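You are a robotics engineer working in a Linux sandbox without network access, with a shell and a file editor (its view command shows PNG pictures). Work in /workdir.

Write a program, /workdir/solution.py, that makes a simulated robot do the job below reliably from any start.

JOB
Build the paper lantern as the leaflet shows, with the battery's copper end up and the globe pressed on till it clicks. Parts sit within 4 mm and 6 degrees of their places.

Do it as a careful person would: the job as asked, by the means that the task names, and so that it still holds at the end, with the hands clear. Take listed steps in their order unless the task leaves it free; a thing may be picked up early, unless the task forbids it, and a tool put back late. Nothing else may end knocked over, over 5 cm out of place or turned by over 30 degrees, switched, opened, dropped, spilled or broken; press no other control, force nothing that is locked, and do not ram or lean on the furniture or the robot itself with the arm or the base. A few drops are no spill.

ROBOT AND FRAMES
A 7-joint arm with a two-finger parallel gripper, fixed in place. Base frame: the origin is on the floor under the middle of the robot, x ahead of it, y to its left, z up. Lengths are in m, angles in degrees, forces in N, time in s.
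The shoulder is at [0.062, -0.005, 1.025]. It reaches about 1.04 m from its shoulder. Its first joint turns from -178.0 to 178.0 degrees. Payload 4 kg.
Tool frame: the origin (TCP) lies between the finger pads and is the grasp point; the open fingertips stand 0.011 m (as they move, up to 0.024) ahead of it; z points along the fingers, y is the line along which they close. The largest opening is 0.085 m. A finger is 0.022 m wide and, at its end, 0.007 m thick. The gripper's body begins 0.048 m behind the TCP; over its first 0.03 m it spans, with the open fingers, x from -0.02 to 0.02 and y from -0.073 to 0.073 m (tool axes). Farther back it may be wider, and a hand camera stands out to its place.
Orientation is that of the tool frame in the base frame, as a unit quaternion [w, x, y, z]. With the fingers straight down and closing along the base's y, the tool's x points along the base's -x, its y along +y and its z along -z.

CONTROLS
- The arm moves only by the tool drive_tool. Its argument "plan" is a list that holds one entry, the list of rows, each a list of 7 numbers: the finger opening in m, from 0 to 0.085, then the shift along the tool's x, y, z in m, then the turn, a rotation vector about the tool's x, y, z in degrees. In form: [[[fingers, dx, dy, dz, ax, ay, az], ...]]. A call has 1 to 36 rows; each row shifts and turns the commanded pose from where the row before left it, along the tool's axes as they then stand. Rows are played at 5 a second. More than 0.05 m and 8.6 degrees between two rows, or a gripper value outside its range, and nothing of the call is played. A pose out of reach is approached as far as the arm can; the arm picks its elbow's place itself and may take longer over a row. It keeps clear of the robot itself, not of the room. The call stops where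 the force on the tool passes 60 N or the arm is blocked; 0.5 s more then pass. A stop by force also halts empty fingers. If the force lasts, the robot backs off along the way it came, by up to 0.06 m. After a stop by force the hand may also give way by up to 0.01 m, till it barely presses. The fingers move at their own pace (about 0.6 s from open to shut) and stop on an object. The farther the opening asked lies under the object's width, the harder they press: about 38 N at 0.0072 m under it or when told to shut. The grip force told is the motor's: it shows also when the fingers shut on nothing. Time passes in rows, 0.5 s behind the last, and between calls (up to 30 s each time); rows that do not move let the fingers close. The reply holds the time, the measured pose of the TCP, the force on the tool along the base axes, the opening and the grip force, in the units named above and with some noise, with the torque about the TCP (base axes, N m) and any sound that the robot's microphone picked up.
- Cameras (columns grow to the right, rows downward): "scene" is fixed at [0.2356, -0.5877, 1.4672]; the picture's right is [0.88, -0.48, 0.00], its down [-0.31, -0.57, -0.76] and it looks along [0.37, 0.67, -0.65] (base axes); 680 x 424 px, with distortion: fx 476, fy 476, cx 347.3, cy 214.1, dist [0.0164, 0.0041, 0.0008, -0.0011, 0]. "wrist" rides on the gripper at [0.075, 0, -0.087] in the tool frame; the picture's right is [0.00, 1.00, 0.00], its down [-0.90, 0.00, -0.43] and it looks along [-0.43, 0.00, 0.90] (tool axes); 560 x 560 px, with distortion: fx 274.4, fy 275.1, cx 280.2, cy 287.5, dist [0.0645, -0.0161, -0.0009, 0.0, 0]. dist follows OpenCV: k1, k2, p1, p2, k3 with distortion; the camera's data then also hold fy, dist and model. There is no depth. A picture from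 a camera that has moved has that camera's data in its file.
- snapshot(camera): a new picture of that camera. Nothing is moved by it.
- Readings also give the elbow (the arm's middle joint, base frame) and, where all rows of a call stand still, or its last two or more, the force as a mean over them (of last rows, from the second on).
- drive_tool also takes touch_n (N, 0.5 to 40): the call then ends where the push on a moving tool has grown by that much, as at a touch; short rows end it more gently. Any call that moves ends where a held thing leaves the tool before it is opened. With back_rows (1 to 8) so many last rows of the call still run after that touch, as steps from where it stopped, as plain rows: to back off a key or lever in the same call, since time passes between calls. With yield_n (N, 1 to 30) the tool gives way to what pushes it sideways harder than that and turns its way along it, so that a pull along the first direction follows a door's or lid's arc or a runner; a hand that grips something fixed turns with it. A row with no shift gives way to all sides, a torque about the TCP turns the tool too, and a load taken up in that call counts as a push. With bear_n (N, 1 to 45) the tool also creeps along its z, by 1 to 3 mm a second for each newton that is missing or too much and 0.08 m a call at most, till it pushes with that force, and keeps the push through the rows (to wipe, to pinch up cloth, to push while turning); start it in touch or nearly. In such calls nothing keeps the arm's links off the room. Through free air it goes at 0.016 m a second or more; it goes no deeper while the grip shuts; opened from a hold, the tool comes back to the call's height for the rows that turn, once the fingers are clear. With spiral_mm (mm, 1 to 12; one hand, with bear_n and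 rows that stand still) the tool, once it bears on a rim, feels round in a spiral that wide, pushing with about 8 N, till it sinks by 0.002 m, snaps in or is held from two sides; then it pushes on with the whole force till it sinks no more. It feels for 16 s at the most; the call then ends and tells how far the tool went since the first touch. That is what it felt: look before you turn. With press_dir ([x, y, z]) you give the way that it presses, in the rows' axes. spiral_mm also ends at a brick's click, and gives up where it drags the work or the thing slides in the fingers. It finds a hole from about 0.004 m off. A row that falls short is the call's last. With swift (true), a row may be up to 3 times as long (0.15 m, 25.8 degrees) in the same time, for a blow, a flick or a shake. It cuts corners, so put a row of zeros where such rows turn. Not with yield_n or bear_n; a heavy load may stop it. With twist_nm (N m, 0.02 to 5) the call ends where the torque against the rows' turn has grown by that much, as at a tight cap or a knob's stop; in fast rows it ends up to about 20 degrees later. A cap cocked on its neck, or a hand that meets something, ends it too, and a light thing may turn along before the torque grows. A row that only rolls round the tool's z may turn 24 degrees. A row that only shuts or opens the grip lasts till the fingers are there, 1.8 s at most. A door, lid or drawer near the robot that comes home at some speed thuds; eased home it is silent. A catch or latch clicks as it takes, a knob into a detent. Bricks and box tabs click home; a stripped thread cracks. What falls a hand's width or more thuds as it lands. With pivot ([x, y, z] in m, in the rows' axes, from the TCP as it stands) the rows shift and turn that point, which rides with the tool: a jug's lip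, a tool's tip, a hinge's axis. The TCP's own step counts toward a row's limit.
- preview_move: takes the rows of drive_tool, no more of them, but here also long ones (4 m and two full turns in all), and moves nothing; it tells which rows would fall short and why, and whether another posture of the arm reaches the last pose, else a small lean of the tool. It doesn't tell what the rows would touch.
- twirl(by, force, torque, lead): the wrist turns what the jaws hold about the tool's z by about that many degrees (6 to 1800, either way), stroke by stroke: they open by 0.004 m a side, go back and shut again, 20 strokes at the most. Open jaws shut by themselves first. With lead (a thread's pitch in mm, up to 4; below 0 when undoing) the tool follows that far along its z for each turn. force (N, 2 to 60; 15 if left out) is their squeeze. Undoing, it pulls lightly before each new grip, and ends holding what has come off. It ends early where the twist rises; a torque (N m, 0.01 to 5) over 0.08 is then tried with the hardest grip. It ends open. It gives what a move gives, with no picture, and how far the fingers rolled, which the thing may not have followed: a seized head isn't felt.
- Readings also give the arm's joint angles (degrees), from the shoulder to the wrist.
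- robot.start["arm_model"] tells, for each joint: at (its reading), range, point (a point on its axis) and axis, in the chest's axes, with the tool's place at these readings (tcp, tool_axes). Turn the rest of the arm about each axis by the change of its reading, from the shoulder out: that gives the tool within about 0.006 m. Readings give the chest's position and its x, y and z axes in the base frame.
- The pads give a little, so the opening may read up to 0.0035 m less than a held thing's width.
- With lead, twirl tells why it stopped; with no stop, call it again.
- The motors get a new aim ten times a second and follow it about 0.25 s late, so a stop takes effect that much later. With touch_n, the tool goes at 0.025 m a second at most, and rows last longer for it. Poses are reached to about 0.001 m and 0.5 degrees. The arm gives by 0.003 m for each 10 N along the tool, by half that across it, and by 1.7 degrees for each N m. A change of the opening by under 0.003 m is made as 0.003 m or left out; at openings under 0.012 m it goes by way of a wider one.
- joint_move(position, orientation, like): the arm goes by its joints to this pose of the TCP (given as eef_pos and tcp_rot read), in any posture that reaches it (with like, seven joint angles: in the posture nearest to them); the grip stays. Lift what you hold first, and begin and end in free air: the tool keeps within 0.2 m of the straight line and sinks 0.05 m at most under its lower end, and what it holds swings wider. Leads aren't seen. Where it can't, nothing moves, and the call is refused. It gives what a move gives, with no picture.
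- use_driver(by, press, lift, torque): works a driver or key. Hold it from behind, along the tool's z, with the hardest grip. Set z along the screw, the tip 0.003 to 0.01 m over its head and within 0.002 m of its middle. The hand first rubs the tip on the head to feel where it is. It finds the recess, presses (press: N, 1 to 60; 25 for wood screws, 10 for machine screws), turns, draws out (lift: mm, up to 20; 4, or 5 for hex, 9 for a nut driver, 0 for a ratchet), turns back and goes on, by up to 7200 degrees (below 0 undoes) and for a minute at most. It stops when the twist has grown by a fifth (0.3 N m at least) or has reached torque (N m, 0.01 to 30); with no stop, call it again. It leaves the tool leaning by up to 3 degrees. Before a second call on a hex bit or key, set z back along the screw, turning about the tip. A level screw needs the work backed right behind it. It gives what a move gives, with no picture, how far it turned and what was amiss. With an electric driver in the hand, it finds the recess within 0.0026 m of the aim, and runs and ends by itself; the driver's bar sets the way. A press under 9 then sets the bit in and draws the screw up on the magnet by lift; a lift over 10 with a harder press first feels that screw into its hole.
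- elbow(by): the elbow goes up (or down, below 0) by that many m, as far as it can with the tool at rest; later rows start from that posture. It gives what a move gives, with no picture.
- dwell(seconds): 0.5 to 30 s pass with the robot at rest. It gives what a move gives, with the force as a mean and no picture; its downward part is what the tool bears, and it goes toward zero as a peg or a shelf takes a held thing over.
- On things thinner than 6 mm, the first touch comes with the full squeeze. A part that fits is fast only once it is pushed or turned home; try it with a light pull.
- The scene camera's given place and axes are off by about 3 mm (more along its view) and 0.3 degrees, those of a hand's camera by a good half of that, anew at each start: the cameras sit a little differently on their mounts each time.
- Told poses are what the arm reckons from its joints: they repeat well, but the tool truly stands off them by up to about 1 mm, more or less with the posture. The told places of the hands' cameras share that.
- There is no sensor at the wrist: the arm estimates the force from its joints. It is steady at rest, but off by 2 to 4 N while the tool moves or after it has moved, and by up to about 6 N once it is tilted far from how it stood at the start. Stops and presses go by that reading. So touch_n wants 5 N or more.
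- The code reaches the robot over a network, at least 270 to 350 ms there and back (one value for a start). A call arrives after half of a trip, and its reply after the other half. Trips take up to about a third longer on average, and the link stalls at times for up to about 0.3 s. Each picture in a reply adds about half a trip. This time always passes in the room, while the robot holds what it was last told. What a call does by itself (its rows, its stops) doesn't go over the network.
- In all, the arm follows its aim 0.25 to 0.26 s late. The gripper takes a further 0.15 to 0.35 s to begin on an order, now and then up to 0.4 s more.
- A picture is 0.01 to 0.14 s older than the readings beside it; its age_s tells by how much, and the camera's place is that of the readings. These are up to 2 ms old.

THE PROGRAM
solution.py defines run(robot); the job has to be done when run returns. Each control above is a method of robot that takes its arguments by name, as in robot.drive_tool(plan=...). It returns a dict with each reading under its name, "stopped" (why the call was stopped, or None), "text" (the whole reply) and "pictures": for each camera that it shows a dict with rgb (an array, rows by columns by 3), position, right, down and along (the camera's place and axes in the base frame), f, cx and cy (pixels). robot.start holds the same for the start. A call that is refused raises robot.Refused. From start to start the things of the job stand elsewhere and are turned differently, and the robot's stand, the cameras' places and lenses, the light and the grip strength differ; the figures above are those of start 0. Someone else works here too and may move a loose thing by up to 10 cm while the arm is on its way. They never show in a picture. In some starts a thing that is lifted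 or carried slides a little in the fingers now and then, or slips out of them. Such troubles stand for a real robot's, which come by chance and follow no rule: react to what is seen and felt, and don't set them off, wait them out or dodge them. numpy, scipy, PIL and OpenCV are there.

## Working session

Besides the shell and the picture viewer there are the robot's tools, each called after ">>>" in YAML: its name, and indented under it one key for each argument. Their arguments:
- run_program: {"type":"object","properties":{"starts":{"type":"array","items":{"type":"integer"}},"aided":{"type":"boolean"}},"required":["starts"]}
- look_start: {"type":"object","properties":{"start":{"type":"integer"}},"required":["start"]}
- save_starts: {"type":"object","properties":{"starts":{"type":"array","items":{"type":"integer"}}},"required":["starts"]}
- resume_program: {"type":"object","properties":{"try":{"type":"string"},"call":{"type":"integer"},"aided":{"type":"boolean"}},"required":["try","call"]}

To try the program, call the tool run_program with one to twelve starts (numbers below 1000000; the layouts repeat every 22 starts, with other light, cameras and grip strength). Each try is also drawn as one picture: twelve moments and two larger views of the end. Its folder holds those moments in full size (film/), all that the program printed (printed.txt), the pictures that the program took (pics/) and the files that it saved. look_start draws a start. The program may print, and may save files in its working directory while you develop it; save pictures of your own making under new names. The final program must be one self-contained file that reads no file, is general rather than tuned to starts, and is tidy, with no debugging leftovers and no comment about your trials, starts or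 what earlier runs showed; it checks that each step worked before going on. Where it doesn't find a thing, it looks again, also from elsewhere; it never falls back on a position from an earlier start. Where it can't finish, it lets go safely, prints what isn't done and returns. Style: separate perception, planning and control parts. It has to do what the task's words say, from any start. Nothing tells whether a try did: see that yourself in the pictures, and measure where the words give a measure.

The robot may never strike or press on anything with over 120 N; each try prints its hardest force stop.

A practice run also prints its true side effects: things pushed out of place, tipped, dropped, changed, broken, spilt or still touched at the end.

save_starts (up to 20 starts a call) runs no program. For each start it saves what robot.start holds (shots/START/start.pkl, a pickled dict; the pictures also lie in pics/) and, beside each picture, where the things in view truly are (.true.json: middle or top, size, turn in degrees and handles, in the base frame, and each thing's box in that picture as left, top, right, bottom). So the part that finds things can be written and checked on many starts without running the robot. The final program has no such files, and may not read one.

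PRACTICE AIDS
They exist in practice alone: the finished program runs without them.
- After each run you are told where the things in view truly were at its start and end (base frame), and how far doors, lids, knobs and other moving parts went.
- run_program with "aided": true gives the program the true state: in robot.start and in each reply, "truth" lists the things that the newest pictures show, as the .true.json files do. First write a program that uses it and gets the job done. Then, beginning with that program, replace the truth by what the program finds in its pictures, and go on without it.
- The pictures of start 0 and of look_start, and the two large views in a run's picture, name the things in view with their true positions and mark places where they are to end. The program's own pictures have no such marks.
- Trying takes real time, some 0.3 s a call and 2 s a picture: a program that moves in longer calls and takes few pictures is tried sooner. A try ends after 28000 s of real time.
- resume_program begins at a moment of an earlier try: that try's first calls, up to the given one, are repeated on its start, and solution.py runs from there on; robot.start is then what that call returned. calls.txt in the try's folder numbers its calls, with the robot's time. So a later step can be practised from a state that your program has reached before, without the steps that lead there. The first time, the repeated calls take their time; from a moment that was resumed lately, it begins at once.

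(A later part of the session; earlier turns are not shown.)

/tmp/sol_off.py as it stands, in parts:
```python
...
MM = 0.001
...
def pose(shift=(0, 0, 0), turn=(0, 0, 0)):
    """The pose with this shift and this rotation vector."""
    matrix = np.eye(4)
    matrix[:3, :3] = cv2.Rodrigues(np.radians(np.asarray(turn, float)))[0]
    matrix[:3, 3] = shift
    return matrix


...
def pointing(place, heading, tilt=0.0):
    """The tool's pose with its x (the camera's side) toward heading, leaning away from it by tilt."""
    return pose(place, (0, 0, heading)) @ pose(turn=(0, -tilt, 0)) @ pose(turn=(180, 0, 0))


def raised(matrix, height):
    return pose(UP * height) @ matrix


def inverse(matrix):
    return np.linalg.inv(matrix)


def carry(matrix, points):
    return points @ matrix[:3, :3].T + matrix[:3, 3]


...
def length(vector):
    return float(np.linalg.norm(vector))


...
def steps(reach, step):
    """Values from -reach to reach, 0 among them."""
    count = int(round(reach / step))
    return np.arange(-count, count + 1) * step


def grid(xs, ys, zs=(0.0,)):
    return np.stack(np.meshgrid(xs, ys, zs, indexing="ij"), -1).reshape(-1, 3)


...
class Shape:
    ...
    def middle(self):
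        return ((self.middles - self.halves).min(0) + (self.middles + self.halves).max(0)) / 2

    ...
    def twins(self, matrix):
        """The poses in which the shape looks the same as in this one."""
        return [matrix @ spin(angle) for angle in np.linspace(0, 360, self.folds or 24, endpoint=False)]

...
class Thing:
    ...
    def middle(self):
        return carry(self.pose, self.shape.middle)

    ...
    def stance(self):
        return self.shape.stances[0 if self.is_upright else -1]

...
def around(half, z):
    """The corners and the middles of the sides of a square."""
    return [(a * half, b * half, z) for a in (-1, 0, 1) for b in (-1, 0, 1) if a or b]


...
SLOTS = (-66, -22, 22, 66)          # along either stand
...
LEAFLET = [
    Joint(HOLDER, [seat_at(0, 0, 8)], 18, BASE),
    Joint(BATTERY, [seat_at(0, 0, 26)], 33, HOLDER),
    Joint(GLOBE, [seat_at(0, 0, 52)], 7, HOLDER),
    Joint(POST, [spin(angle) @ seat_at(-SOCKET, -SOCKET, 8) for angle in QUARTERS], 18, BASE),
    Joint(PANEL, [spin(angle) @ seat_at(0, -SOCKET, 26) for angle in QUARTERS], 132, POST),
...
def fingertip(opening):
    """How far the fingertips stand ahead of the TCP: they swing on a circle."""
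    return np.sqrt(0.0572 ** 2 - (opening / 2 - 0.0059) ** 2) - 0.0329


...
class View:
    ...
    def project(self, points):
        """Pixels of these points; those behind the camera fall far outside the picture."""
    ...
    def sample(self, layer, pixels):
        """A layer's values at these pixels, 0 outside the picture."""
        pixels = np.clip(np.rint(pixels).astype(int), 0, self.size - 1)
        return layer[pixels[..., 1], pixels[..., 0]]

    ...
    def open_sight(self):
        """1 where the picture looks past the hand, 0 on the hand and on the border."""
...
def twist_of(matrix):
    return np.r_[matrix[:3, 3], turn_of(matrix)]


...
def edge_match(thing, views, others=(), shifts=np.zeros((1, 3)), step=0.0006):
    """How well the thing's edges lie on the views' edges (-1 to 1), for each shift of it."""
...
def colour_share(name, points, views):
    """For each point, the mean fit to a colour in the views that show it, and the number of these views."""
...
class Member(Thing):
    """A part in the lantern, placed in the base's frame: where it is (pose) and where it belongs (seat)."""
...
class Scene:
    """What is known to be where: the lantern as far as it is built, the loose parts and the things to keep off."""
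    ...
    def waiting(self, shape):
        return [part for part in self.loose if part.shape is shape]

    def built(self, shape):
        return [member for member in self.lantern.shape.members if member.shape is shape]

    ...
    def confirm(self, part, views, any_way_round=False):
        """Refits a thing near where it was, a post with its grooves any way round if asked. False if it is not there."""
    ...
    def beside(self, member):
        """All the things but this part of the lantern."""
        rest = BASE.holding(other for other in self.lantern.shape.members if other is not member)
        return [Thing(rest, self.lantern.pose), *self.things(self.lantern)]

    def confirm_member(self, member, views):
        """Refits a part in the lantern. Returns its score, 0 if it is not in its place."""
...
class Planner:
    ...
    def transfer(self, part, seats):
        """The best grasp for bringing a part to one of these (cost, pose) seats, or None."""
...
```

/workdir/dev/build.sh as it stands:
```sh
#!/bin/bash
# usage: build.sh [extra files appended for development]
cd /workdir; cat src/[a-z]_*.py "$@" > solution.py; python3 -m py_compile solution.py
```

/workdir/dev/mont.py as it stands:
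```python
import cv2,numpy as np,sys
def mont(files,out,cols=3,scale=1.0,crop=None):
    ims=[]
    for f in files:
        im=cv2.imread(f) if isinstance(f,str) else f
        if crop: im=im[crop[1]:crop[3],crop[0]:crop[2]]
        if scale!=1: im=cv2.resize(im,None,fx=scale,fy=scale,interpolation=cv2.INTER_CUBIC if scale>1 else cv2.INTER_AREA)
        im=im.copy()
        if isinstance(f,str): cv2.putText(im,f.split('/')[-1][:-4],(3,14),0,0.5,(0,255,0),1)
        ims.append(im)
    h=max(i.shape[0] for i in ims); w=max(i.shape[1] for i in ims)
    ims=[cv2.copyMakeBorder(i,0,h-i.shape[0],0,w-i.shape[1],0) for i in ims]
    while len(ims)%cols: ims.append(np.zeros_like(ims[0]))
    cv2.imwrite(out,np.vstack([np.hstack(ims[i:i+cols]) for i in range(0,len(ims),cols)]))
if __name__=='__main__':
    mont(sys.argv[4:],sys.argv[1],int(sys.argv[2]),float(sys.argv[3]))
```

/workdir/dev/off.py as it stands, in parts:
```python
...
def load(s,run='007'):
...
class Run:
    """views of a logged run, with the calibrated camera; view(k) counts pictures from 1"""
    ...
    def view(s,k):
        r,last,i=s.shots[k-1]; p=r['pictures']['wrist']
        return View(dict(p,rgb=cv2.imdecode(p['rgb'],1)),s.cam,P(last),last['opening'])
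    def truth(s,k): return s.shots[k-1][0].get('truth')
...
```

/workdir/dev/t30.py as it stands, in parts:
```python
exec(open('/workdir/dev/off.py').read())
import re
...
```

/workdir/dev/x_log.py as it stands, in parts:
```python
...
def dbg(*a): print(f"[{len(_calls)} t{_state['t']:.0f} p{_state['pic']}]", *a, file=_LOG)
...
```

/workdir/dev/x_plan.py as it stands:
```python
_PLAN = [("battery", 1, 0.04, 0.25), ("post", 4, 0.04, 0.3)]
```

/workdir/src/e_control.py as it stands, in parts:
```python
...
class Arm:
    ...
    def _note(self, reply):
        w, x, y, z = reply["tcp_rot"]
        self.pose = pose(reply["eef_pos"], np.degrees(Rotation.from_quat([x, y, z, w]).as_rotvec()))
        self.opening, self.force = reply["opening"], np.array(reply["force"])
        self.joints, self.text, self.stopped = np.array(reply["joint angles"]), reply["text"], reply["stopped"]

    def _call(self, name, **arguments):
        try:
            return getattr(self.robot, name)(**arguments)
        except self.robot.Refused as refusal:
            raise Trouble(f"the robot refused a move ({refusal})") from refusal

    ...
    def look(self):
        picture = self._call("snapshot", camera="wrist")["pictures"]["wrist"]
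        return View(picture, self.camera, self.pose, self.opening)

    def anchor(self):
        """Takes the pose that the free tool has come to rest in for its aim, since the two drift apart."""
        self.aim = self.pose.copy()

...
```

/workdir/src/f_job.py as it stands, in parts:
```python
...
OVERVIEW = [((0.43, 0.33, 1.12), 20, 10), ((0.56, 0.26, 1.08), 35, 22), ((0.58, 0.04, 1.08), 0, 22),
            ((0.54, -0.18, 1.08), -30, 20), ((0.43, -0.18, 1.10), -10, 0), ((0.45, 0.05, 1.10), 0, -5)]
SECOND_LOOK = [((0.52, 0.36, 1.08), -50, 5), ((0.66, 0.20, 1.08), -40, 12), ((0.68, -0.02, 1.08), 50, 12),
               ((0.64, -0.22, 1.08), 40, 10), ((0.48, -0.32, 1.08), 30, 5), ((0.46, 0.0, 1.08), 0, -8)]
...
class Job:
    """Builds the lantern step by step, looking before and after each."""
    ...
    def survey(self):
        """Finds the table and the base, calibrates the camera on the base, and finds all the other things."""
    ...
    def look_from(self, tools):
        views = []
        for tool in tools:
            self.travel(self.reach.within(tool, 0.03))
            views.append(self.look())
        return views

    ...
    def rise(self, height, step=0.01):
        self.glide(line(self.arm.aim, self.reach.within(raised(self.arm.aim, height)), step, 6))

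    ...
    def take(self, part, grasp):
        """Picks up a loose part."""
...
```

```bash
cd /workdir; for s in 47 48 49 50 52 53; do echo "== $s"; grep -E "DROPPED|TRUTH|FOUND|TROUBLE|search|confirm_member battery" runs/023_start$s/dbg.txt | sed -n 1,17p | cut -c1-170; done
```

```text
== 47
[59 t159 p21] DROPPED ('battery', 0) [ 0.68 -0.03  0.98]
[59 t159 p21] TROUBLE the battery is not in the fingers
[74 t188 p27] confirm_member battery True 0.39 0.0 0.1 -0.0 -0.0 0.0 -0.0 
[74 t188 p27] confirm_member battery True 0.39 0.0 0.1 -0.0 -0.0 0.0 -0.0 
[74 t188 p27] search globe 0.22 [0.593, 0.074, 0.764] lean 100 (17s)
[74 t188 p27] search battery 0.63 [0.614, 0.073, 0.753] lean 90 (3s)
[86 t230 p33] search globe 0.12 [0.592, 0.073, 0.764] lean 100 (8s)
[86 t230 p33] TRUTH [([0.592, -0.115, 0.765], 0), ([0.592, -0.115, 0.795], 0), ([0.613, 0.073, 0.753], 90)]
[86 t230 p33] FOUND [([0.614, 0.073, 0.753], 90)]
[137 t353 p48] confirm_member battery True 0.70 0.2 0.0 -0.0 -0.0 0.0 -0.0 
[137 t353 p48] TROUBLE the globe is not to be found
[152 t383 p54] search globe 0.05 [0.609, -0.218, 0.764] lean 100 (4s)
[164 t418 p60] search globe 0.05 [0.613, -0.223, 0.764] lean 100 (6s)
[164 t418 p60] TROUBLE the globe is not to be found
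[177 t447 p66] search globe 0.05 [0.579, -0.214, 0.764] lean 100 (5s)
[189 t482 p72] search globe 0.05 [0.53, -0.175, 0.764] lean 100 (8s)
[189 t482 p72] TROUBLE the globe is not to be found
== 48
[61 t174 p21] DROPPED ('battery', 0) [0.6  0.1  0.98]
[61 t174 p21] TROUBLE the battery is not in the fingers
[74 t199 p27] confirm_member battery True 0.50 0.0 -0.3 -0.0 0.1 0.0 0.0 
[74 t199 p27] confirm_member battery True 0.50 -0.0 -0.4 -0.0 0.1 -0.0 0.0 
[74 t199 p27] TRUTH [([0.484, 0.115, 0.765], 0), ([0.485, 0.115, 0.795], 0), ([0.496, 0.111, 0.753], 90)]
[74 t199 p27] FOUND []
[75 t199 p28] confirm_member battery True 0.61 -0.1 -0.1 -0.0 0.0 -0.0 0.0 
[228 t547 p69] DROPPED ('post', 3) [0.48 0.27 1.06]
[228 t547 p69] TROUBLE the post is not in the fingers
[241 t570 p75] search post 0.27 [0.641, -0.509, 0.749] lean 90 (31s)
[253 t625 p81] search post 0.40 [1.033, -0.383, 0.749] lean 90 (50s)
[253 t625 p81] TRUTH [([0.415, 0.378, 0.821], 0), ([0.654, 0.043, 0.823], 0), ([0.544, 0.047, 0.823], 0), ([0.659, 0.153, 0.823], 0), ([0.215, -0.034, 0.055], 90)]
[253 t625 p81] FOUND []
[253 t625 p81] TROUBLE the post is not to be found
[266 t676 p87] search post 0.37 [0.552, -0.661, 0.749] lean 90 (47s)
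[278 t731 p93] search post 0.30 [0.91, 0.427, 0.749] lean 90 (37s)
[278 t731 p93] TROUBLE the post is not to be found
== 49
[22 t57 p10] search stand with panels 0.50 [0.635, 0.41, 0.808] lean 0 (74s)
[59 t158 p21] DROPPED ('battery', 0) [0.58 0.26 0.98]
[59 t158 p21] TROUBLE the battery is not in the fingers
[72 t182 p27] confirm_member battery True 0.51 0.0 0.2 -0.1 -0.1 0.0 -0.0 
[72 t182 p27] confirm_member battery True 0.51 0.0 0.2 -0.1 -0.1 0.0 0.0 
[72 t182 p27] TRUTH [([0.569, 0.273, 0.765], 0), ([0.569, 0.273, 0.795], 0), ([0.588, 0.259, 0.753], 90)]
[72 t182 p27] FOUND []
[73 t182 p28] confirm_member battery False 0.00 0.0 0.2 -0.1 -0.1 0.0 0.0 
[77 t198 p30] confirm_member battery True 0.71 0.1 -0.1 -0.0 0.0 0.0 0.0 
[168 t411 p54] DROPPED ('post', 0) [0.51 0.28 1.06]
[168 t411 p54] TROUBLE the post is not in the fingers
[181 t436 p60] search post 0.29 [0.842, 0.528, 0.749] lean 90 (36s)
[193 t490 p66] search post 0.47 [0.455, 0.431, 0.815] lean 0 (34s)
[193 t490 p66] TRUTH [([0.455, 0.425, 0.821], 0), ([0.467, 0.383, 0.821], 0), ([0.48, 0.341, 0.821], 0), ([0.492, 0.298, 0.821], 0), ([0.561, 0.315, 0.776], 91)]
[193 t490 p66] FOUND [([0.481, 0.341, 0.82], 0), ([0.468, 0.383, 0.82], 0), ([0.456, 0.425, 0.82], 0), ([0.455, 0.431, 0.815], 0)]
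[274 t682 p89] TROUBLE the post is no longer where it was
[287 t706 p95] search post 0.28 [0.844, 0.527, 0.749] lean 90 (48s)
== 50
[26 t67 p10] search globe 0.18 [0.506, -0.035, 0.771] lean 0 (25s)
[38 t125 p16] search globe 0.58 [0.548, 0.042, 0.763] lean 100 (4s)
[75 t201 p27] DROPPED ('battery', 0) [ 0.51 -0.03  0.98]
[75 t201 p27] TROUBLE the battery is not in the fingers
[88 t225 p33] confirm_member battery True 0.43 0.1 0.1 -0.0 -0.0 0.0 0.0 
[88 t225 p33] confirm_member battery True 0.43 0.1 0.1 -0.0 -0.0 0.0 0.0 
[88 t225 p33] search battery 0.57 [0.61, 0.035, 0.752] lean 90 (9s)
[88 t225 p33] TRUTH [([0.514, -0.031, 0.765], 0), ([0.515, -0.031, 0.795], 0), ([0.611, 0.033, 0.753], 90)]
[88 t225 p33] FOUND [([0.61, 0.035, 0.752], 90)]
[165 t427 p56] confirm_member battery True 0.78 0.1 0.0 -0.0 -0.0 0.0 0.0 
[282 t693 p87] DROPPED ('post', 1) [ 0.65 -0.02  1.06]
[282 t693 p87] TROUBLE the post is not in the fingers
[295 t718 p93] search post 0.20 [0.698, -0.605, 0.749] lean 90 (41s)
[307 t771 p99] search post 0.38 [0.683, 0.044, 0.749] lean 90 (39s)
[307 t771 p99] TRUTH [([0.535, 0.251, 0.821], 0), ([0.525, 0.208, 0.821], 0), ([0.515, 0.164, 0.821], 0), ([0.559, -0.026, 0.823], 0), ([0.681, 0.042, 0.775], 90)]
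[307 t771 p99] FOUND [([0.524, 0.209, 0.821], 0), ([0.533, 0.253, 0.821], 0)]
[405 t953 p127] TROUBLE the post does not go in
== 52
[22 t57 p10] search stand with panels 0.46 [0.686, 0.364, 0.808] lean 0 (55s)
[60 t159 p21] DROPPED ('battery', 0) [0.67 0.15 0.98]
[60 t159 p21] TROUBLE the battery is not in the fingers
[73 t182 p27] confirm_member battery True 0.45 -0.0 0.0 -0.1 -0.0 -0.0 -0.0 
[73 t182 p27] confirm_member battery True 0.45 -0.0 0.0 -0.1 -0.0 -0.0 -0.0 
[73 t182 p27] search battery 0.53 [0.516, 0.214, 0.753] lean 90 (15s)
[73 t182 p27] TRUTH [([0.579, 0.033, 0.765], 0), ([0.579, 0.033, 0.795], 0), ([0.517, 0.214, 0.753], 90)]
[73 t182 p27] FOUND [([0.516, 0.214, 0.753], 90)]
[122 t307 p42] confirm_member battery True 0.69 0.1 -0.1 -0.0 0.0 0.0 0.0 
[289 t670 p87] DROPPED ('post', 3) [0.53 0.28 1.06]
[289 t670 p87] TROUBLE the post is not in the fingers
[302 t693 p93] search post 0.41 [0.861, 0.468, 0.749] lean 90 (33s)
[314 t747 p99] search post 0.28 [0.894, 0.476, 0.749] lean 90 (43s)
[314 t747 p99] TRUTH [([0.502, 0.379, 0.821], 0), ([0.668, 0.069, 0.823], 0), ([0.558, 0.07, 0.823], 0), ([0.67, 0.179, 0.823], 0), ([0.551, 0.402, 0.749], 90)]
[314 t747 p99] FOUND []
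[314 t747 p99] TROUBLE the post is not to be found
[327 t796 p105] search post 0.40 [0.859, 0.468, 0.749] lean 90 (44s)
== 53
[60 t163 p21] DROPPED ('battery', 0) [0.38 0.05 0.96]
[60 t163 p21] TROUBLE the battery is not in the fingers
[73 t187 p27] confirm_member battery True 0.45 0.0 -0.0 -0.0 0.0 0.0 -0.0 
[73 t187 p27] confirm_member battery True 0.45 0.0 -0.0 -0.0 0.0 0.0 -0.0 
[73 t187 p27] search battery 0.59 [0.425, 0.169, 0.752] lean 90 (4s)
[73 t187 p27] TRUTH [([0.38, 0.046, 0.765], 0), ([0.38, 0.047, 0.795], 0), ([0.426, 0.168, 0.753], 90)]
[73 t187 p27] FOUND [([0.425, 0.169, 0.752], 90)]
[122 t303 p42] confirm_member battery True 0.65 0.1 0.1 -0.0 -0.0 0.0 -0.0 
[213 t515 p66] DROPPED ('post', 0) [0.52 0.24 1.06]
[213 t515 p66] TROUBLE the post is not in the fingers
[226 t540 p72] search post 0.55 [0.454, 0.353, 0.748] lean 90 (20s)
[226 t540 p72] TRUTH [([0.411, 0.423, 0.821], 0), ([0.409, 0.379, 0.821], 0), ([0.406, 0.335, 0.821], 0), ([0.404, 0.291, 0.821], 0), ([0.454, 0.353, 0.749], 90)]
[226 t540 p72] FOUND [([0.406, 0.335, 0.82], 0), ([0.409, 0.378, 0.82], 0), ([0.411, 0.422, 0.82], 0), ([0.454, 0.353, 0.748], 90)]
[256 t627 p81] TROUBLE there is no way to stand the post up
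[273 t671 p89] TROUBLE there is no way to stand the post up
[294 t723 p97] TROUBLE there is no way to stand the post up
[315 t774 p105] TROUBLE there is no way to stand the post up
```

```bash
cd /workdir && cat > dev/t31.py <<'EOF'
import pickle,glob,sys,numpy as np
for f in sorted(glob.glob('/workdir/runs/0[12]*/log.pkl')):
    if '/023_' in f: continue
    try: d=pickle.load(open(f,'rb')); calls=d['calls']
    except Exception: continue
    grip=None; picks=0
    for i,(n,kw,r) in enumerate(calls):
        if isinstance(r,str) or n!='drive_tool': continue
        w=kw['plan'][0][0][0]
        if w==0 and grip is None: grip=r; picks+=1
        if w>0: grip=None
        if grip and w==0 and r['opening']<grip['opening']-0.003:
            print(f.split('/')[-2],'pick',picks,'width',grip['opening'],'force',grip['grasp_force'],'dt',round(r['t']-grip['t'],1),'moved',np.round(np.array(r['eef_pos'])-grip['eef_pos'],3),(r['stopped'] or '')[:45], 'heard' in r['text']); grip=dict(r,opening=-1)
EOF
python3 dev/t31.py; ls -d runs/0[12]*/log.pkl | wc -l
```

```text
013_start23 pick 12 width 0.0047 force 27.7 dt 1.7 moved [-0.001  0.     0.031] stopped in row 5: the held thing left the too False
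017_start25 pick 5 width 0.0252 force 43.4 dt 5.9 moved [0.028 0.026 0.176] stopped in row 12: the held thing left the to True
017_start26 pick 1 width 0.038 force 26.0 dt 4.1 moved [ 0.    -0.     0.099] stopped in row 4: the held thing left the too False
019_start40 pick 10 width 0.0049 force 24.6 dt 1.9 moved [0.   0.   0.03] stopped in row 6: the held thing left the too False
020_start32 pick 13 width 0.0048 force 40.9 dt 2.1 moved [-0.001  0.     0.03 ] stopped in row 7: the held thing left the too False
41
```

```bash
cd /workdir && cat > dev/t32.py <<'EOF'
exec(open('/workdir/dev/off.py').read())
rows=[]
for name,k0,c in [('023_start49',55,(0.561,0.315,0.776)),('023_start50',88,(0.681,0.042,0.775)),('023_start52',88,(0.551,0.402,0.749)),('023_start53',67,(0.454,0.353,0.749))]:
    R=Run(name); ims=[]
    for k in range(k0,k0+12):
        if k>len(R.shots): break
        v=R.view(k); p=v.project(np.array([c]))[0]; d=length(np.array(c)-v.eye); h=0.12*275/d
        if not (20<p[0]<540 and 20<p[1]<500): continue
        s=200/(2*h); M=np.array([[s,0,-s*(p[0]-h)],[0,s,-s*(p[1]-h)]])
        im=cv2.warpAffine(v.image.astype(np.uint8)[...,::-1].copy(),M,(200,200),flags=cv2.INTER_CUBIC); cv2.putText(im,str(k),(2,14),0,0.5,(0,255,0)); ims.append(im)
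    ims=(ims+[np.zeros((200,200,3),np.uint8)]*7)[:7]; rows.append(np.hstack(ims))
cv2.imwrite('/tmp/a.jpg',np.vstack(rows))
EOF
python3 dev/t32.py
```

```text
(no output)
```

View /tmp/a.jpg

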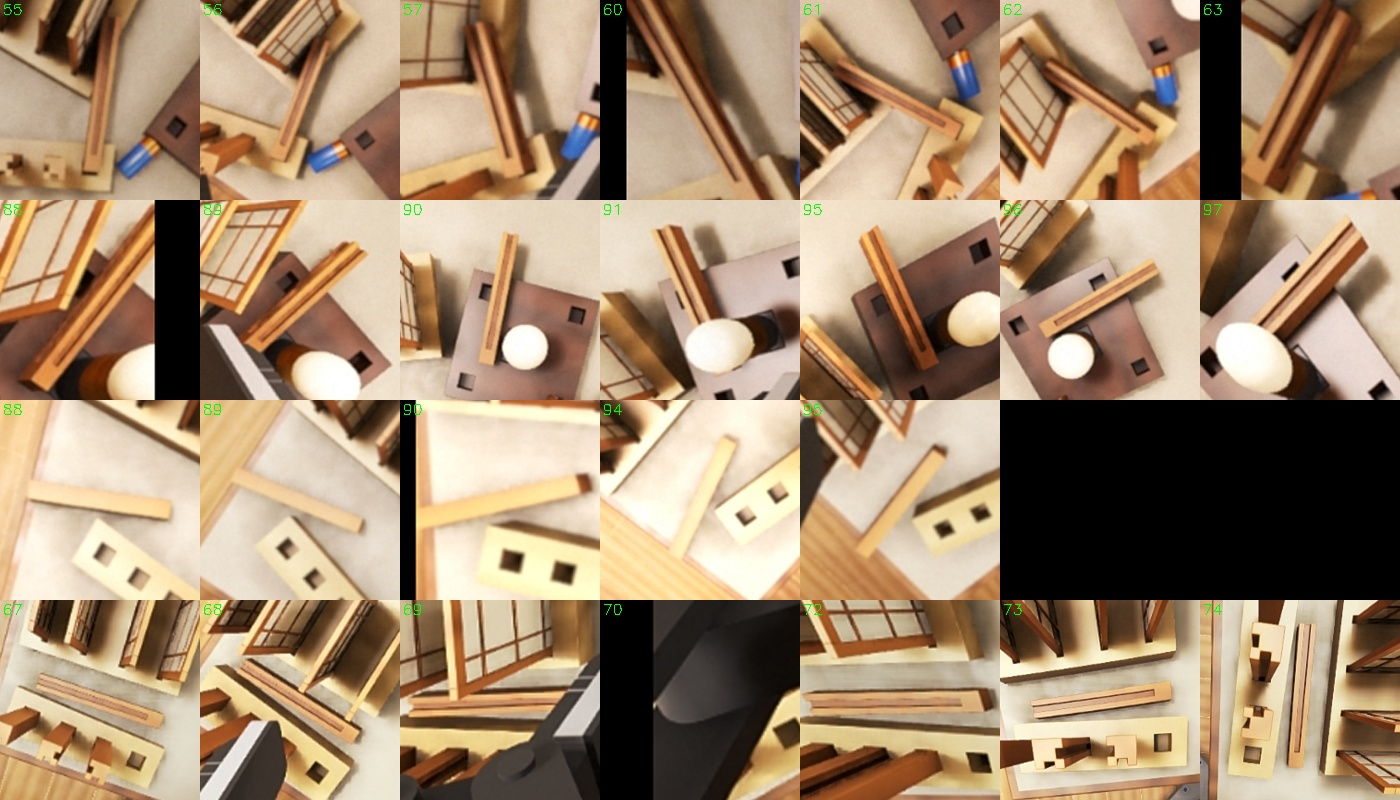

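```bash
cd /workdir && cat > dev/t33.py <<'EOF'
exec(open('/workdir/dev/off.py').read())
def shades(v):
    logs = np.log(cv2.GaussianBlur(v.image, (0, 0), 1.1) + 12)
    sh = np.dstack([logs.mean(2), logs[..., 0] - logs[..., 2], logs[..., 0] + logs[..., 2] - 2 * logs[..., 1]])
    seen = sh[::4, ::4][v.open_sight[::4, ::4] > 0]; seen = seen[seen[:, 1] < np.percentile(seen[:, 1], 60)]
    return sh - np.median(seen[seen[:, 0] > np.median(seen[:, 0])], 0)
for name,k0,c,yaw in [('023_start49',55,(0.561,0.315,0.776),16),('023_start50',88,(0.681,0.042,0.775),81),('023_start52',88,(0.551,0.402,0.749),13),('023_start53',67,(0.454,0.353,0.749),-178)]:
    R=Run(name); print(name)
    for k in range(k0,k0+8):
        if k>len(R.shots): break
        v=R.view(k); sh=shades(v); tr={t['name']:t for t in R.truth(k)}
        def at(P):
            px=v.project(P+R.bias); ok=v.sample(v.open_sight,px)>0
            return np.median(v.sample(sh,px)[ok],0).round(2) if ok.sum()>2 else None
        post=at(carry(pose(c,(0,0,yaw)),grid(steps(0.06,0.01),steps(0.005,0.005),[0.005])))
        if post is None: continue
        o=[post]
        for n,pts in (('post stand',grid(SLOTS,(-18,18),[14])),('lantern base',np.array(around(70,13)))):
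            o.append(at(carry(pose(tr[n]['centre'],(0,0,tr[n]['yaw'])),pts*MM)) if n in tr else None)
        print(k,*o)
EOF
python3 dev/t33.py
```

```text
023_start49
55 [-0.38  0.52  0.01] [-0.13  0.29 -0.08] [-0.69  0.35  0.2 ]
56 [-0.35  0.46  0.02] [-0.31  0.48 -0.1 ] [-0.68  0.33  0.2 ]
57 [-0.56  0.53  0.02] None [-0.14  0.05  0.09]
60 [-0.47  0.43  0.02] None [-0.09 -0.04  0.09]
61 [-0.4   0.52  0.05] [-0.22  0.46 -0.08] [-0.78  0.32  0.21]
62 [-0.48  0.57  0.  ] None [-0.56  0.31  0.2 ]
023_start50
88 [-0.57  0.39  0.05] [-0.03  0.13 -0.12] [-0.73  0.22  0.25]
89 [-0.67  0.43  0.19] [-0.27  0.55 -0.19] [-0.7   0.47  0.21]
90 [-0.56  0.29  0.08] [-0.    0.15 -0.08] [-0.49  0.28  0.15]
91 [-0.33  0.25  0.04] None [-0.11  0.03  0.09]
92 [-0.3   0.18  0.12] None [-0.01 -0.05  0.08]
95 [-1.06  0.33  0.18] [-0.13  0.33 -0.18] [-1.11  0.41  0.21]
023_start52
88 [ 0.02  0.   -0.02] [ 0.06  0.09 -0.1 ] [-0.74  0.34  0.19]
89 [-0.02  0.08 -0.02] [ 0.02  0.15 -0.1 ] [-0.84  0.35  0.19]
90 [-0.06  0.13 -0.02] [-0.03  0.14 -0.18] [-0.4   0.19  0.15]
93 [-0.37  0.23 -0.1 ] [ 0.01  0.01 -0.1 ] [-0.1   0.02  0.09]
94 [ 0.01 -0.01 -0.01] [-0.01  0.11 -0.17] [-0.82  0.31  0.24]
95 [-0.16  0.24 -0.04] None [-0.85  0.36  0.16]
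023_start53
67 [-0.21  0.23 -0.04] [-0.16  0.37 -0.07] [-0.76  0.41  0.2 ]
68 [-0.43  0.53 -0.05] [-0.16  0.37 -0.18] [-0.76  0.37  0.2 ]
69 [-0.42  0.34 -0.01] None [-0.22  0.09  0.09]
72 [-0.19  0.31 -0.03] None [-0.09  0.01  0.09]
73 [-0.15  0.2  -0.03] [-0.03  0.2  -0.08] None
74 [-0.09  0.16 -0.03] [-0.01  0.17 -0.07] None
```

```bash
cd /workdir && cat > dev/x_fall.py <<'EOF'


def _build(self):
    self.survey(); rng = np.random.default_rng(int(self.arm.robot.start['pictures']['wrist']['rgb'].sum()))
    for shape in _KINDS:
        try:
            part = min(self.scene.waiting(shape), key=lambda thing: length(thing.place - self.reach.shoulder))
            hold = shape.stances[0].grips[0][0] @ pose((0, 0, 0.011 - fingertip(shape.stances[0].grips[0][1])))
            grasp = self.planner.transfer(part, [(0, t) for t in shape.twins(part.pose)])
            self.take(part, grasp); h = rng.uniform(0.01, 0.14); n = int(h / 0.02) + 1
            path = [self.aim0] if False else [self.arm.aim] + [raised(self.arm.aim, h * (k + 1) / n) for k in range(n + 1)]
            rows = [[0.0 if k < n - 1 else max(0.013, grasp.width + 0.004), *map(float, twist_of(inverse(a) @ b))] for k, (a, b) in enumerate(zip(path, path[1:]))]
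            self.arm._note(self.arm._call('drive_tool', plan=[rows])); self.arm.anchor(); self.held = None; self.arm.width = 0.03
            self.rise(0.03); self.look()
            dbg('FELL', shape.name, f'{h + 0.03:.2f}', part.middle.round(3).tolist())
        except Trouble:
            self.held = None; self.scene.loose = [p for p in self.scene.loose if p is not part]
    self.arm.grip(0.085); dbg('FIRST', _state['pic'] + 1)
    self.look_from(pointing(*station) for station in OVERVIEW + SECOND_LOOK)
Job.build = _build
EOF
echo '_KINDS = (PANEL, POST, PANEL, POST)' > dev/x_plan.py; dev/build.sh dev/x_log.py dev/x_plan.py dev/x_fall.py
```

```text
(no output)
```

>>> run_program:
  starts: [54,55,56,57,58,59]
  aided: true

```text
start 54: the program ran to its end; ended at 221 s after 92 calls; force stops 0; side effects: andon post3 on the floor; picture: runs/024_start54/film.png
truly, at the start (base frame, m): lantern base middle [0.742, 0.022, 0.753], turned -1.0 degrees; lamp holder middle [0.621, 0.102, 0.765], turned 175.0 degrees; battery middle [0.599, 0.019, 0.765], turned 158.0 degrees; grooved post middle [0.521, 0.303, 0.821], turned 82.0 degrees; paper panel middle [0.643, 0.307, 0.811], turned 3.0 degrees; grooved post middle [0.514, 0.259, 0.821], turned 172.0 degrees; paper panel middle [0.645, 0.269, 0.811], turned 3.0 degrees; grooved post middle [0.508, 0.216, 0.821], turned 82.0 degrees; paper panel middle [0.647, 0.219, 0.811], turned 3.0 degrees; grooved post middle [0.502, 0.172, 0.821], turned 172.0 degrees; paper panel middle [0.65, 0.175, 0.811], turned 3.0 degrees; top frame middle [0.783, -0.216, 0.75], turned -156.0 degrees; lantern lid middle [0.558, -0.122, 0.755], turned -49.0 degrees; lamp globe middle [0.798, 0.198, 0.763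], turned 132.0 degrees; pink conditioner bottle middle [0.53, -0.395, 0.798], turned -96.0 degrees
truly, at the end (base frame, m): lantern base middle [0.742, 0.022, 0.753], turned -1.0 degrees; lamp holder middle [0.621, 0.102, 0.765], turned 175.0 degrees; battery middle [0.599, 0.019, 0.765], turned 158.0 degrees; grooved post middle [0.52, 0.303, 0.821], turned 82.0 degrees; paper panel middle [0.643, 0.307, 0.811], turned 3.0 degrees; grooved post middle [0.514, 0.259, 0.821], turned 172.0 degrees; paper panel middle [0.645, 0.27, 0.811], turned 3.0 degrees; grooved post middle [0.508, 0.215, 0.821], turned 82.0 degrees; paper panel middle [0.584, 0.218, 0.816], turned 2.0 degrees; grooved post middle [0.239, 0.227, 0.009], turned -145.0 degrees; paper panel middle [0.647, 0.182, 0.811], turned 3.0 degrees; top frame middle [0.783, -0.216, 0.75], turned -156.0 degrees; lantern lid middle [0.558, -0.122, 0.755], turned -49.0 degrees; lamp globe middle [0.798, 0.198, 0.763], turned 132.0 degrees; post stand middle [0.511, 0.237, 0.754], turned -98.0 degrees; panel stand middle [0.646, 0.244, 0.753], turned -87.0 degrees
The lantern is built.

start 55: the program ran to its end; ended at 209 s after 86 calls; force stops 0; side effects: none; picture: runs/024_start55/film.png
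truly, at the start (base frame, m): lantern base middle [0.693, 0.089, 0.753], turned -16.0 degrees; lamp holder middle [0.554, 0.017, 0.765], turned -124.0 degrees; battery middle [0.83, 0.104, 0.765], turned -173.0 degrees; grooved post middle [0.474, 0.327, 0.821], turned 95.0 degrees; paper panel middle [0.592, 0.376, 0.811], turned 1.0 degrees; grooved post middle [0.478, 0.283, 0.821], turned -175.0 degrees; paper panel middle [0.593, 0.339, 0.811], turned 1.0 degrees; grooved post middle [0.481, 0.239, 0.821], turned 95.0 degrees; paper panel middle [0.594, 0.288, 0.811], turned 1.0 degrees; grooved post middle [0.485, 0.196, 0.821], turned -175.0 degrees; paper panel middle [0.595, 0.244, 0.811], turned 1.0 degrees; top frame middle [0.686, -0.21, 0.75], turned 154.0 degrees; lantern lid middle [0.495, -0.1, 0.755], turned 2.0 degrees; lamp globe middle [0.537, 0.121, 0.763], turned 71.0 degrees; pink conditioner bottle middle [0.48, -0.345, 0.798], turned -96.0 degrees; blue shampoo bottle middle [0.565, -0.39, 0.798], turned -85.0 degrees
truly, at the end (base frame, m): lantern base middle [0.693, 0.089, 0.753], turned -16.0 degrees; lamp holder middle [0.554, 0.017, 0.765], turned -124.0 degrees; battery middle [0.83, 0.104, 0.765], turned -173.0 degrees; grooved post middle [0.474, 0.327, 0.821], turned 95.0 degrees; paper panel middle [0.592, 0.376, 0.811], turned 1.0 degrees; grooved post middle [0.477, 0.283, 0.821], turned -175.0 degrees; paper panel middle [0.593, 0.339, 0.811], turned 1.0 degrees; grooved post middle [0.481, 0.239, 0.821], turned 94.0 degrees; paper panel middle [0.594, 0.289, 0.811], turned 2.0 degrees; grooved post middle [0.484, 0.195, 0.821], turned -175.0 degrees; paper panel middle [0.593, 0.253, 0.811], turned 1.0 degrees; top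 frame middle [0.686, -0.21, 0.75], turned 154.0 degrees; lantern lid middle [0.495, -0.1, 0.755], turned 2.0 degrees; lamp globe middle [0.537, 0.121, 0.763], turned 71.0 degrees; post stand middle [0.479, 0.261, 0.754], turned -85.0 degrees
The lantern is built.

start 56: the program ran to its end; ended at 218 s after 92 calls; force stops 0; side effects: none; picture: runs/024_start56/film.png
truly, at the start (base frame, m): lantern base middle [0.661, 0.16, 0.753], turned -1.0 degrees; lamp holder middle [0.52, 0.137, 0.765], turned 56.0 degrees; battery middle [0.46, 0.112, 0.765], turned -79.0 degrees; grooved post middle [0.419, 0.4, 0.821], turned 87.0 degrees; paper panel middle [0.549, 0.428, 0.811], turned -5.0 degrees; grooved post middle [0.417, 0.356, 0.821], turned 177.0 degrees; paper panel middle [0.546, 0.391, 0.811], turned -5.0 degrees; grooved post middle [0.414, 0.312, 0.821], turned 87.0 degrees; paper panel middle [0.542, 0.34, 0.811], turned -5.0 degrees; grooved post middle [0.411, 0.268, 0.821], turned 177.0 degrees; paper panel middle [0.538, 0.297, 0.811], turned -5.0 degrees; top frame middle [0.673, -0.045, 0.75], turned -150.0 degrees; lantern lid middle [0.463, -0.034, 0.755], turned -40.0 degrees; lamp globe middle [0.37, 0.188, 0.763], turned 79.0 degrees; post stand middle [0.415, 0.334, 0.754], turned -93.0 degrees
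truly, at the end (base frame, m): lantern base middle [0.661, 0.16, 0.753], turned -1.0 degrees; lamp holder middle [0.52, 0.137, 0.765], turned 56.0 degrees; battery middle [0.46, 0.112, 0.765], turned -79.0 degrees; grooved post middle [0.419, 0.4, 0.821], turned 87.0 degrees; paper panel middle [0.549, 0.428, 0.811], turned -5.0 degrees; grooved post middle [0.417, 0.356, 0.821], turned 177.0 degrees; paper panel middle [0.546, 0.391, 0.811], turned -5.0 degrees; grooved post middle [0.414, 0.312, 0.821], turned 87.0 degrees; paper panel middle [0.543, 0.349, 0.811], turned -5.0 degrees; grooved post middle [0.48, 0.263, 0.767], turned -3.0 degrees; paper panel middle [0.537, 0.305, 0.811], turned -5.0 degrees; top frame middle [0.673, -0.045, 0.75], turned -150.0 degrees; lantern lid middle [0.463, -0.034, 0.755], turned -40.0 degrees; lamp globe middle [0.37, 0.188, 0.763], turned 79.0 degrees; pink conditioner bottle middle [0.43, -0.295, 0.798], turned -96.0 degrees
The lantern is built.

start 57: the program ran to its end; ended at 261 s after 104 calls; force stops 0; side effects: none; picture: runs/024_start57/film.png
truly, at the start (base frame, m): lantern base middle [0.748, 0.088, 0.753], turned 102.0 degrees; lamp holder middle [0.513, 0.035, 0.765], turned 80.0 degrees; battery middle [0.549, -0.229, 0.765], turned -122.0 degrees; grooved post middle [0.543, 0.373, 0.821], turned 87.0 degrees; paper panel middle [0.7, 0.374, 0.811], turned -7.0 degrees; grooved post middle [0.541, 0.329, 0.821], turned 177.0 degrees; paper panel middle [0.695, 0.336, 0.811], turned -7.0 degrees; grooved post middle [0.539, 0.285, 0.821], turned 87.0 degrees; paper panel middle [0.688, 0.286, 0.811], turned -7.0 degrees; grooved post middle [0.537, 0.241, 0.821],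 turned 177.0 degrees; paper panel middle [0.683, 0.243, 0.811], turned -7.0 degrees; top frame middle [0.793, -0.18, 0.75], turned 26.0 degrees; lantern lid middle [0.526, -0.127, 0.755], turned -92.0 degrees; lamp globe middle [0.604, 0.135, 0.763], turned 18.0 degrees; post stand middle [0.54, 0.307, 0.754], turned -93.0 degrees; panel stand middle [0.692, 0.311, 0.753], turned -97.0 degrees
truly, at the end (base frame, m): lantern base middle [0.748, 0.088, 0.753], turned 102.0 degrees; lamp holder middle [0.513, 0.035, 0.765], turned 80.0 degrees; battery middle [0.549, -0.229, 0.765], turned -122.0 degrees; grooved post middle [0.543, 0.373, 0.821], turned 87.0 degrees; paper panel middle [0.7, 0.374, 0.811], turned -7.0 degrees; grooved post middle [0.541, 0.329, 0.821], turned 177.0 degrees; paper panel middle [0.695, 0.336, 0.811], turned -7.0 degrees; grooved post middle [0.539, 0.285, 0.821], turned 87.0 degrees; paper panel middle [0.688, 0.287, 0.811], turned -7.0 degrees; grooved post middle [0.606, 0.238, 0.776], turned -3.0 degrees; paper panel middle [0.683, 0.251, 0.811], turned -7.0 degrees; top frame middle [0.793, -0.18, 0.75], turned 26.0 degrees; lantern lid middle [0.526, -0.127, 0.755], turned -92.0 degrees; lamp globe middle [0.604, 0.135, 0.763], turned 18.0 degrees
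The lantern is built.

start 58: the program ran to its end; ended at 209 s after 88 calls; force stops 0; side effects: none; picture: runs/024_start58/film.png
truly, at the start (base frame, m): lantern base middle [0.66, 0.123, 0.753], turned -90.0 degrees; lamp holder middle [0.53, 0.158, 0.765], turned -156.0 degrees; battery middle [0.782, 0.231, 0.765], turned 1.0 degrees; grooved post middle [0.45, 0.427, 0.821], turned 91.0 degrees; paper panel middle [0.595, 0.373, 0.811], turned 0.0 degrees; grooved post middle [0.451, 0.384, 0.821], turned -179.0 degrees; paper panel middle [0.595, 0.336, 0.811], turned 0.0 degrees; grooved post middle [0.452, 0.34, 0.821], turned 91.0 degrees; paper panel middle [0.595, 0.285, 0.811], turned 0.0 degrees; grooved post middle [0.453, 0.296, 0.821], turned -179.0 degrees; paper panel middle [0.595, 0.241, 0.811], turned 0.0 degrees; top frame middle [0.685, -0.143, 0.75], turned -27.0 degrees; lantern lid middle [0.491, -0.15, 0.755], turned 178.0 degrees; lamp globe middle [0.523, -0.015, 0.763], turned -166.0 degrees; pink conditioner bottle middle [0.48, -0.295, 0.798], turned -96.0 degrees; blue shampoo bottle middle [0.565, -0.34, 0.798], turned -85.0 degrees
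truly, at the end (base frame, m): lantern base middle [0.66, 0.123, 0.753], turned -90.0 degrees; lamp holder middle [0.53, 0.158, 0.765], turned -156.0 degrees; battery middle [0.782, 0.231, 0.765], turned 1.0 degrees; grooved post middle [0.45, 0.427, 0.821], turned 91.0 degrees; paper panel middle [0.595, 0.373, 0.811], turned 0.0 degrees; grooved post middle [0.451, 0.383, 0.821], turned -179.0 degrees; paper panel middle [0.595, 0.336, 0.811], turned 0.0 degrees; grooved post middle [0.452, 0.34, 0.821], turned 91.0 degrees; paper panel middle [0.596, 0.293, 0.811], turned 0.0 degrees; grooved post middle [0.453, 0.295, 0.821], turned -179.0 degrees; paper panel middle [0.596, 0.242, 0.811], turned 0.0 degrees; top frame middle [0.685, -0.143, 0.75], turned -27.0 degrees; lantern lid middle [0.491, -0.15, 0.755], turned 178.0 degrees; lamp globe middle [0.523, -0.015, 0.763], turned -166.0 degrees; pink conditioner bottle middle [0.48, -0.295, 0.798], turned -96.0 degrees
The lantern is built.

start 59: the program ran to its end; ended at 215 s after 91 calls; force stops 0; side effects: none; picture: runs/024_start59/film.png
truly, at the start (base frame, m): lantern base middle [0.684, 0.088, 0.753], turned -77.0 degrees; lamp holder middle [0.551, 0.149, 0.765], turned 169.0 degrees; battery middle [0.483, 0.03, 0.765], turned 49.0 degrees; grooved post middle [0.475, 0.341, 0.821], turned 91.0 degrees; paper panel middle [0.634, 0.366, 0.811], turned -3.0 degrees; grooved post middle [0.476, 0.297, 0.821], turned -179.0 degrees; paper panel middle [0.632, 0.328, 0.811], turned -3.0 degrees; grooved post middle [0.477, 0.253, 0.821], turned 91.0 degrees; paper panel middle [0.629, 0.278, 0.811], turned -3.0 degrees; grooved post middle [0.478, 0.209, 0.821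], turned -179.0 degrees; paper panel middle [0.627, 0.234, 0.811], turned -3.0 degrees; top frame middle [0.696, -0.136, 0.75], turned -11.0 degrees; lantern lid middle [0.497, -0.099, 0.755], turned -116.0 degrees; lamp globe middle [0.466, 0.099, 0.763], turned -18.0 degrees; post stand middle [0.476, 0.275, 0.754], turned -89.0 degrees; panel stand middle [0.631, 0.303, 0.753], turned -93.0 degrees
truly, at the end (base frame, m): lantern base middle [0.684, 0.088, 0.753], turned -77.0 degrees; lamp holder middle [0.551, 0.149, 0.765], turned 169.0 degrees; battery middle [0.483, 0.03, 0.765], turned 49.0 degrees; grooved post middle [0.474, 0.342, 0.821], turned 91.0 degrees; paper panel middle [0.634, 0.366, 0.811], turned -3.0 degrees; grooved post middle [0.475, 0.298, 0.821], turned -179.0 degrees; paper panel middle [0.632, 0.328, 0.811], turned -3.0 degrees; grooved post middle [0.476, 0.254, 0.821], turned 93.0 degrees; paper panel middle [0.631, 0.281, 0.811], turned -3.0 degrees; grooved post middle [0.477, 0.209, 0.821], turned -179.0 degrees; paper panel middle [0.629, 0.232, 0.811], turned -3.0 degrees; top frame middle [0.696, -0.136, 0.75], turned -11.0 degrees; lantern lid middle [0.497, -0.099, 0.755], turned -116.0 degrees; lamp globe middle [0.462, 0.087, 0.763], turned -87.0 degrees; post stand middle [0.476, 0.276, 0.754], turned -89.0 degrees
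The lantern is built.
```

```bash
cd /workdir && cat > dev/t34.py <<'EOF'
exec(open('/workdir/dev/off.py').read())
import re
from multiprocessing import Pool
cv2.setNumThreads(1)
ORDER=['holder','battery','globe','post','panel','top frame','lid']
def job(name):
    R=Run(name); log=open(R.dir+'/dbg.txt').read(); out=[]
    ent=[(int(k),n) for k,n in re.findall(r'p(\d+)\] confirm_member ([a-z ]+) True',log)]
    last={}
    for k,n in ent[:-2]: last[n]=k
    for i,n in enumerate([None]+ORDER):
        if n and n not in last: continue
        ks=[last[n]] if n else range(1,7); vs=[R.view(k) for k in ks]
        b=[t for k in ks for t in R.truth(k) if t['name']=='lantern base']
        if not b: continue
        sc=Scene(); sc.lantern.pose=pose(np.r_[b[0]['centre'][:2],0.74]+R.bias,(0,0,b[0]['yaw']))
        for j in LEAFLET[:i]: sc.lantern.shape.members+=[Member(j.shape,s) for s in j.seats]
        sc.confirm(sc.lantern,vs)
        for kind,j in (('there',LEAFLET[i-1] if i else None),('empty',LEAFLET[i] if i<7 else None)):
            if j is None: continue
            for m in (sc.built(j.shape) if kind=='there' else [Member(j.shape,s) for s in j.seats]):
                sc.confirm_member(m,vs); t=m.at(sc.lantern.pose@m.pose); nm,sp=t.stance.spots[0]
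                sh,seen=colour_share(nm,carry(t.pose,sp),vs)
                out.append((j.shape.name,kind,edge_match(t,vs,sc.beside(m))[0],(sh*seen).sum()/max(seen.sum(),1)))
    return out
with Pool(2) as p: res=sum(p.map(job,sys.argv[1:]),[])
for n in ORDER:
    for kind in ('there','empty'):
        a=np.array([r[2:] for r in res if r[:2]==(n,kind)])
        print(n,kind,len(a),'edge',np.percentile(a[:,0],[0,20,50,80,100]).round(2),'colour',np.percentile(a[:,1],[0,20,50,80,100]).round(2))
EOF
python3 dev/t34.py 020_start29 020_start34 020_start35 020_start38 020_start39 021_start41 021_start42 021_start43 021_start44 021_start45 021_start46
```

```text
holder there 11 edge [0.69 0.74 0.76 0.78 0.82] colour [0.67 0.75 0.83 1.   1.  ]
holder empty 11 edge [0.1  0.13 0.18 0.19 0.25] colour [0.42 0.48 0.52 0.56 0.63]
battery there 11 edge [0.59 0.6  0.7  0.71 0.74] colour [0.03 0.13 0.66 1.   1.  ]
battery empty 11 edge [0.13 0.15 0.18 0.3  0.35] colour [0.   0.16 0.24 0.48 0.61]
globe there 11 edge [0.52 0.56 0.6  0.69 0.74] colour [0.   0.   0.   0.01 0.01]
globe empty 11 edge [0.15 0.23 0.26 0.39 0.44] colour [0.   0.02 0.1  0.13 0.31]
post there 44 edge [0.46 0.64 0.74 0.81 0.84] colour [0.   0.96 1.   1.   1.  ]
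post empty 44 edge [-0.21 -0.03 -0.01  0.01  0.09] colour [0.   0.1  0.25 0.5  1.  ]
panel there 44 edge [0.24 0.52 0.73 0.83 0.87] colour [0.5  0.86 0.96 1.   1.  ]
panel empty 44 edge [-0.21 -0.    0.03  0.35  0.69] colour [0.6  0.67 0.81 0.99 1.  ]
top frame there 11 edge [0.68 0.69 0.73 0.74 0.75] colour [0.82 0.83 0.89 1.   1.  ]
top frame empty 11 edge [0.05 0.08 0.11 0.14 0.16] colour [0.14 0.21 0.25 0.27 0.33]
lid there 11 edge [0.79 0.83 0.84 0.85 0.85] colour [0.6  0.88 0.99 1.   1.  ]
lid empty 11 edge [-0.07 -0.04 -0.03 -0.01  0.03] colour [0.07 0.16 0.24 0.4  0.45]
```

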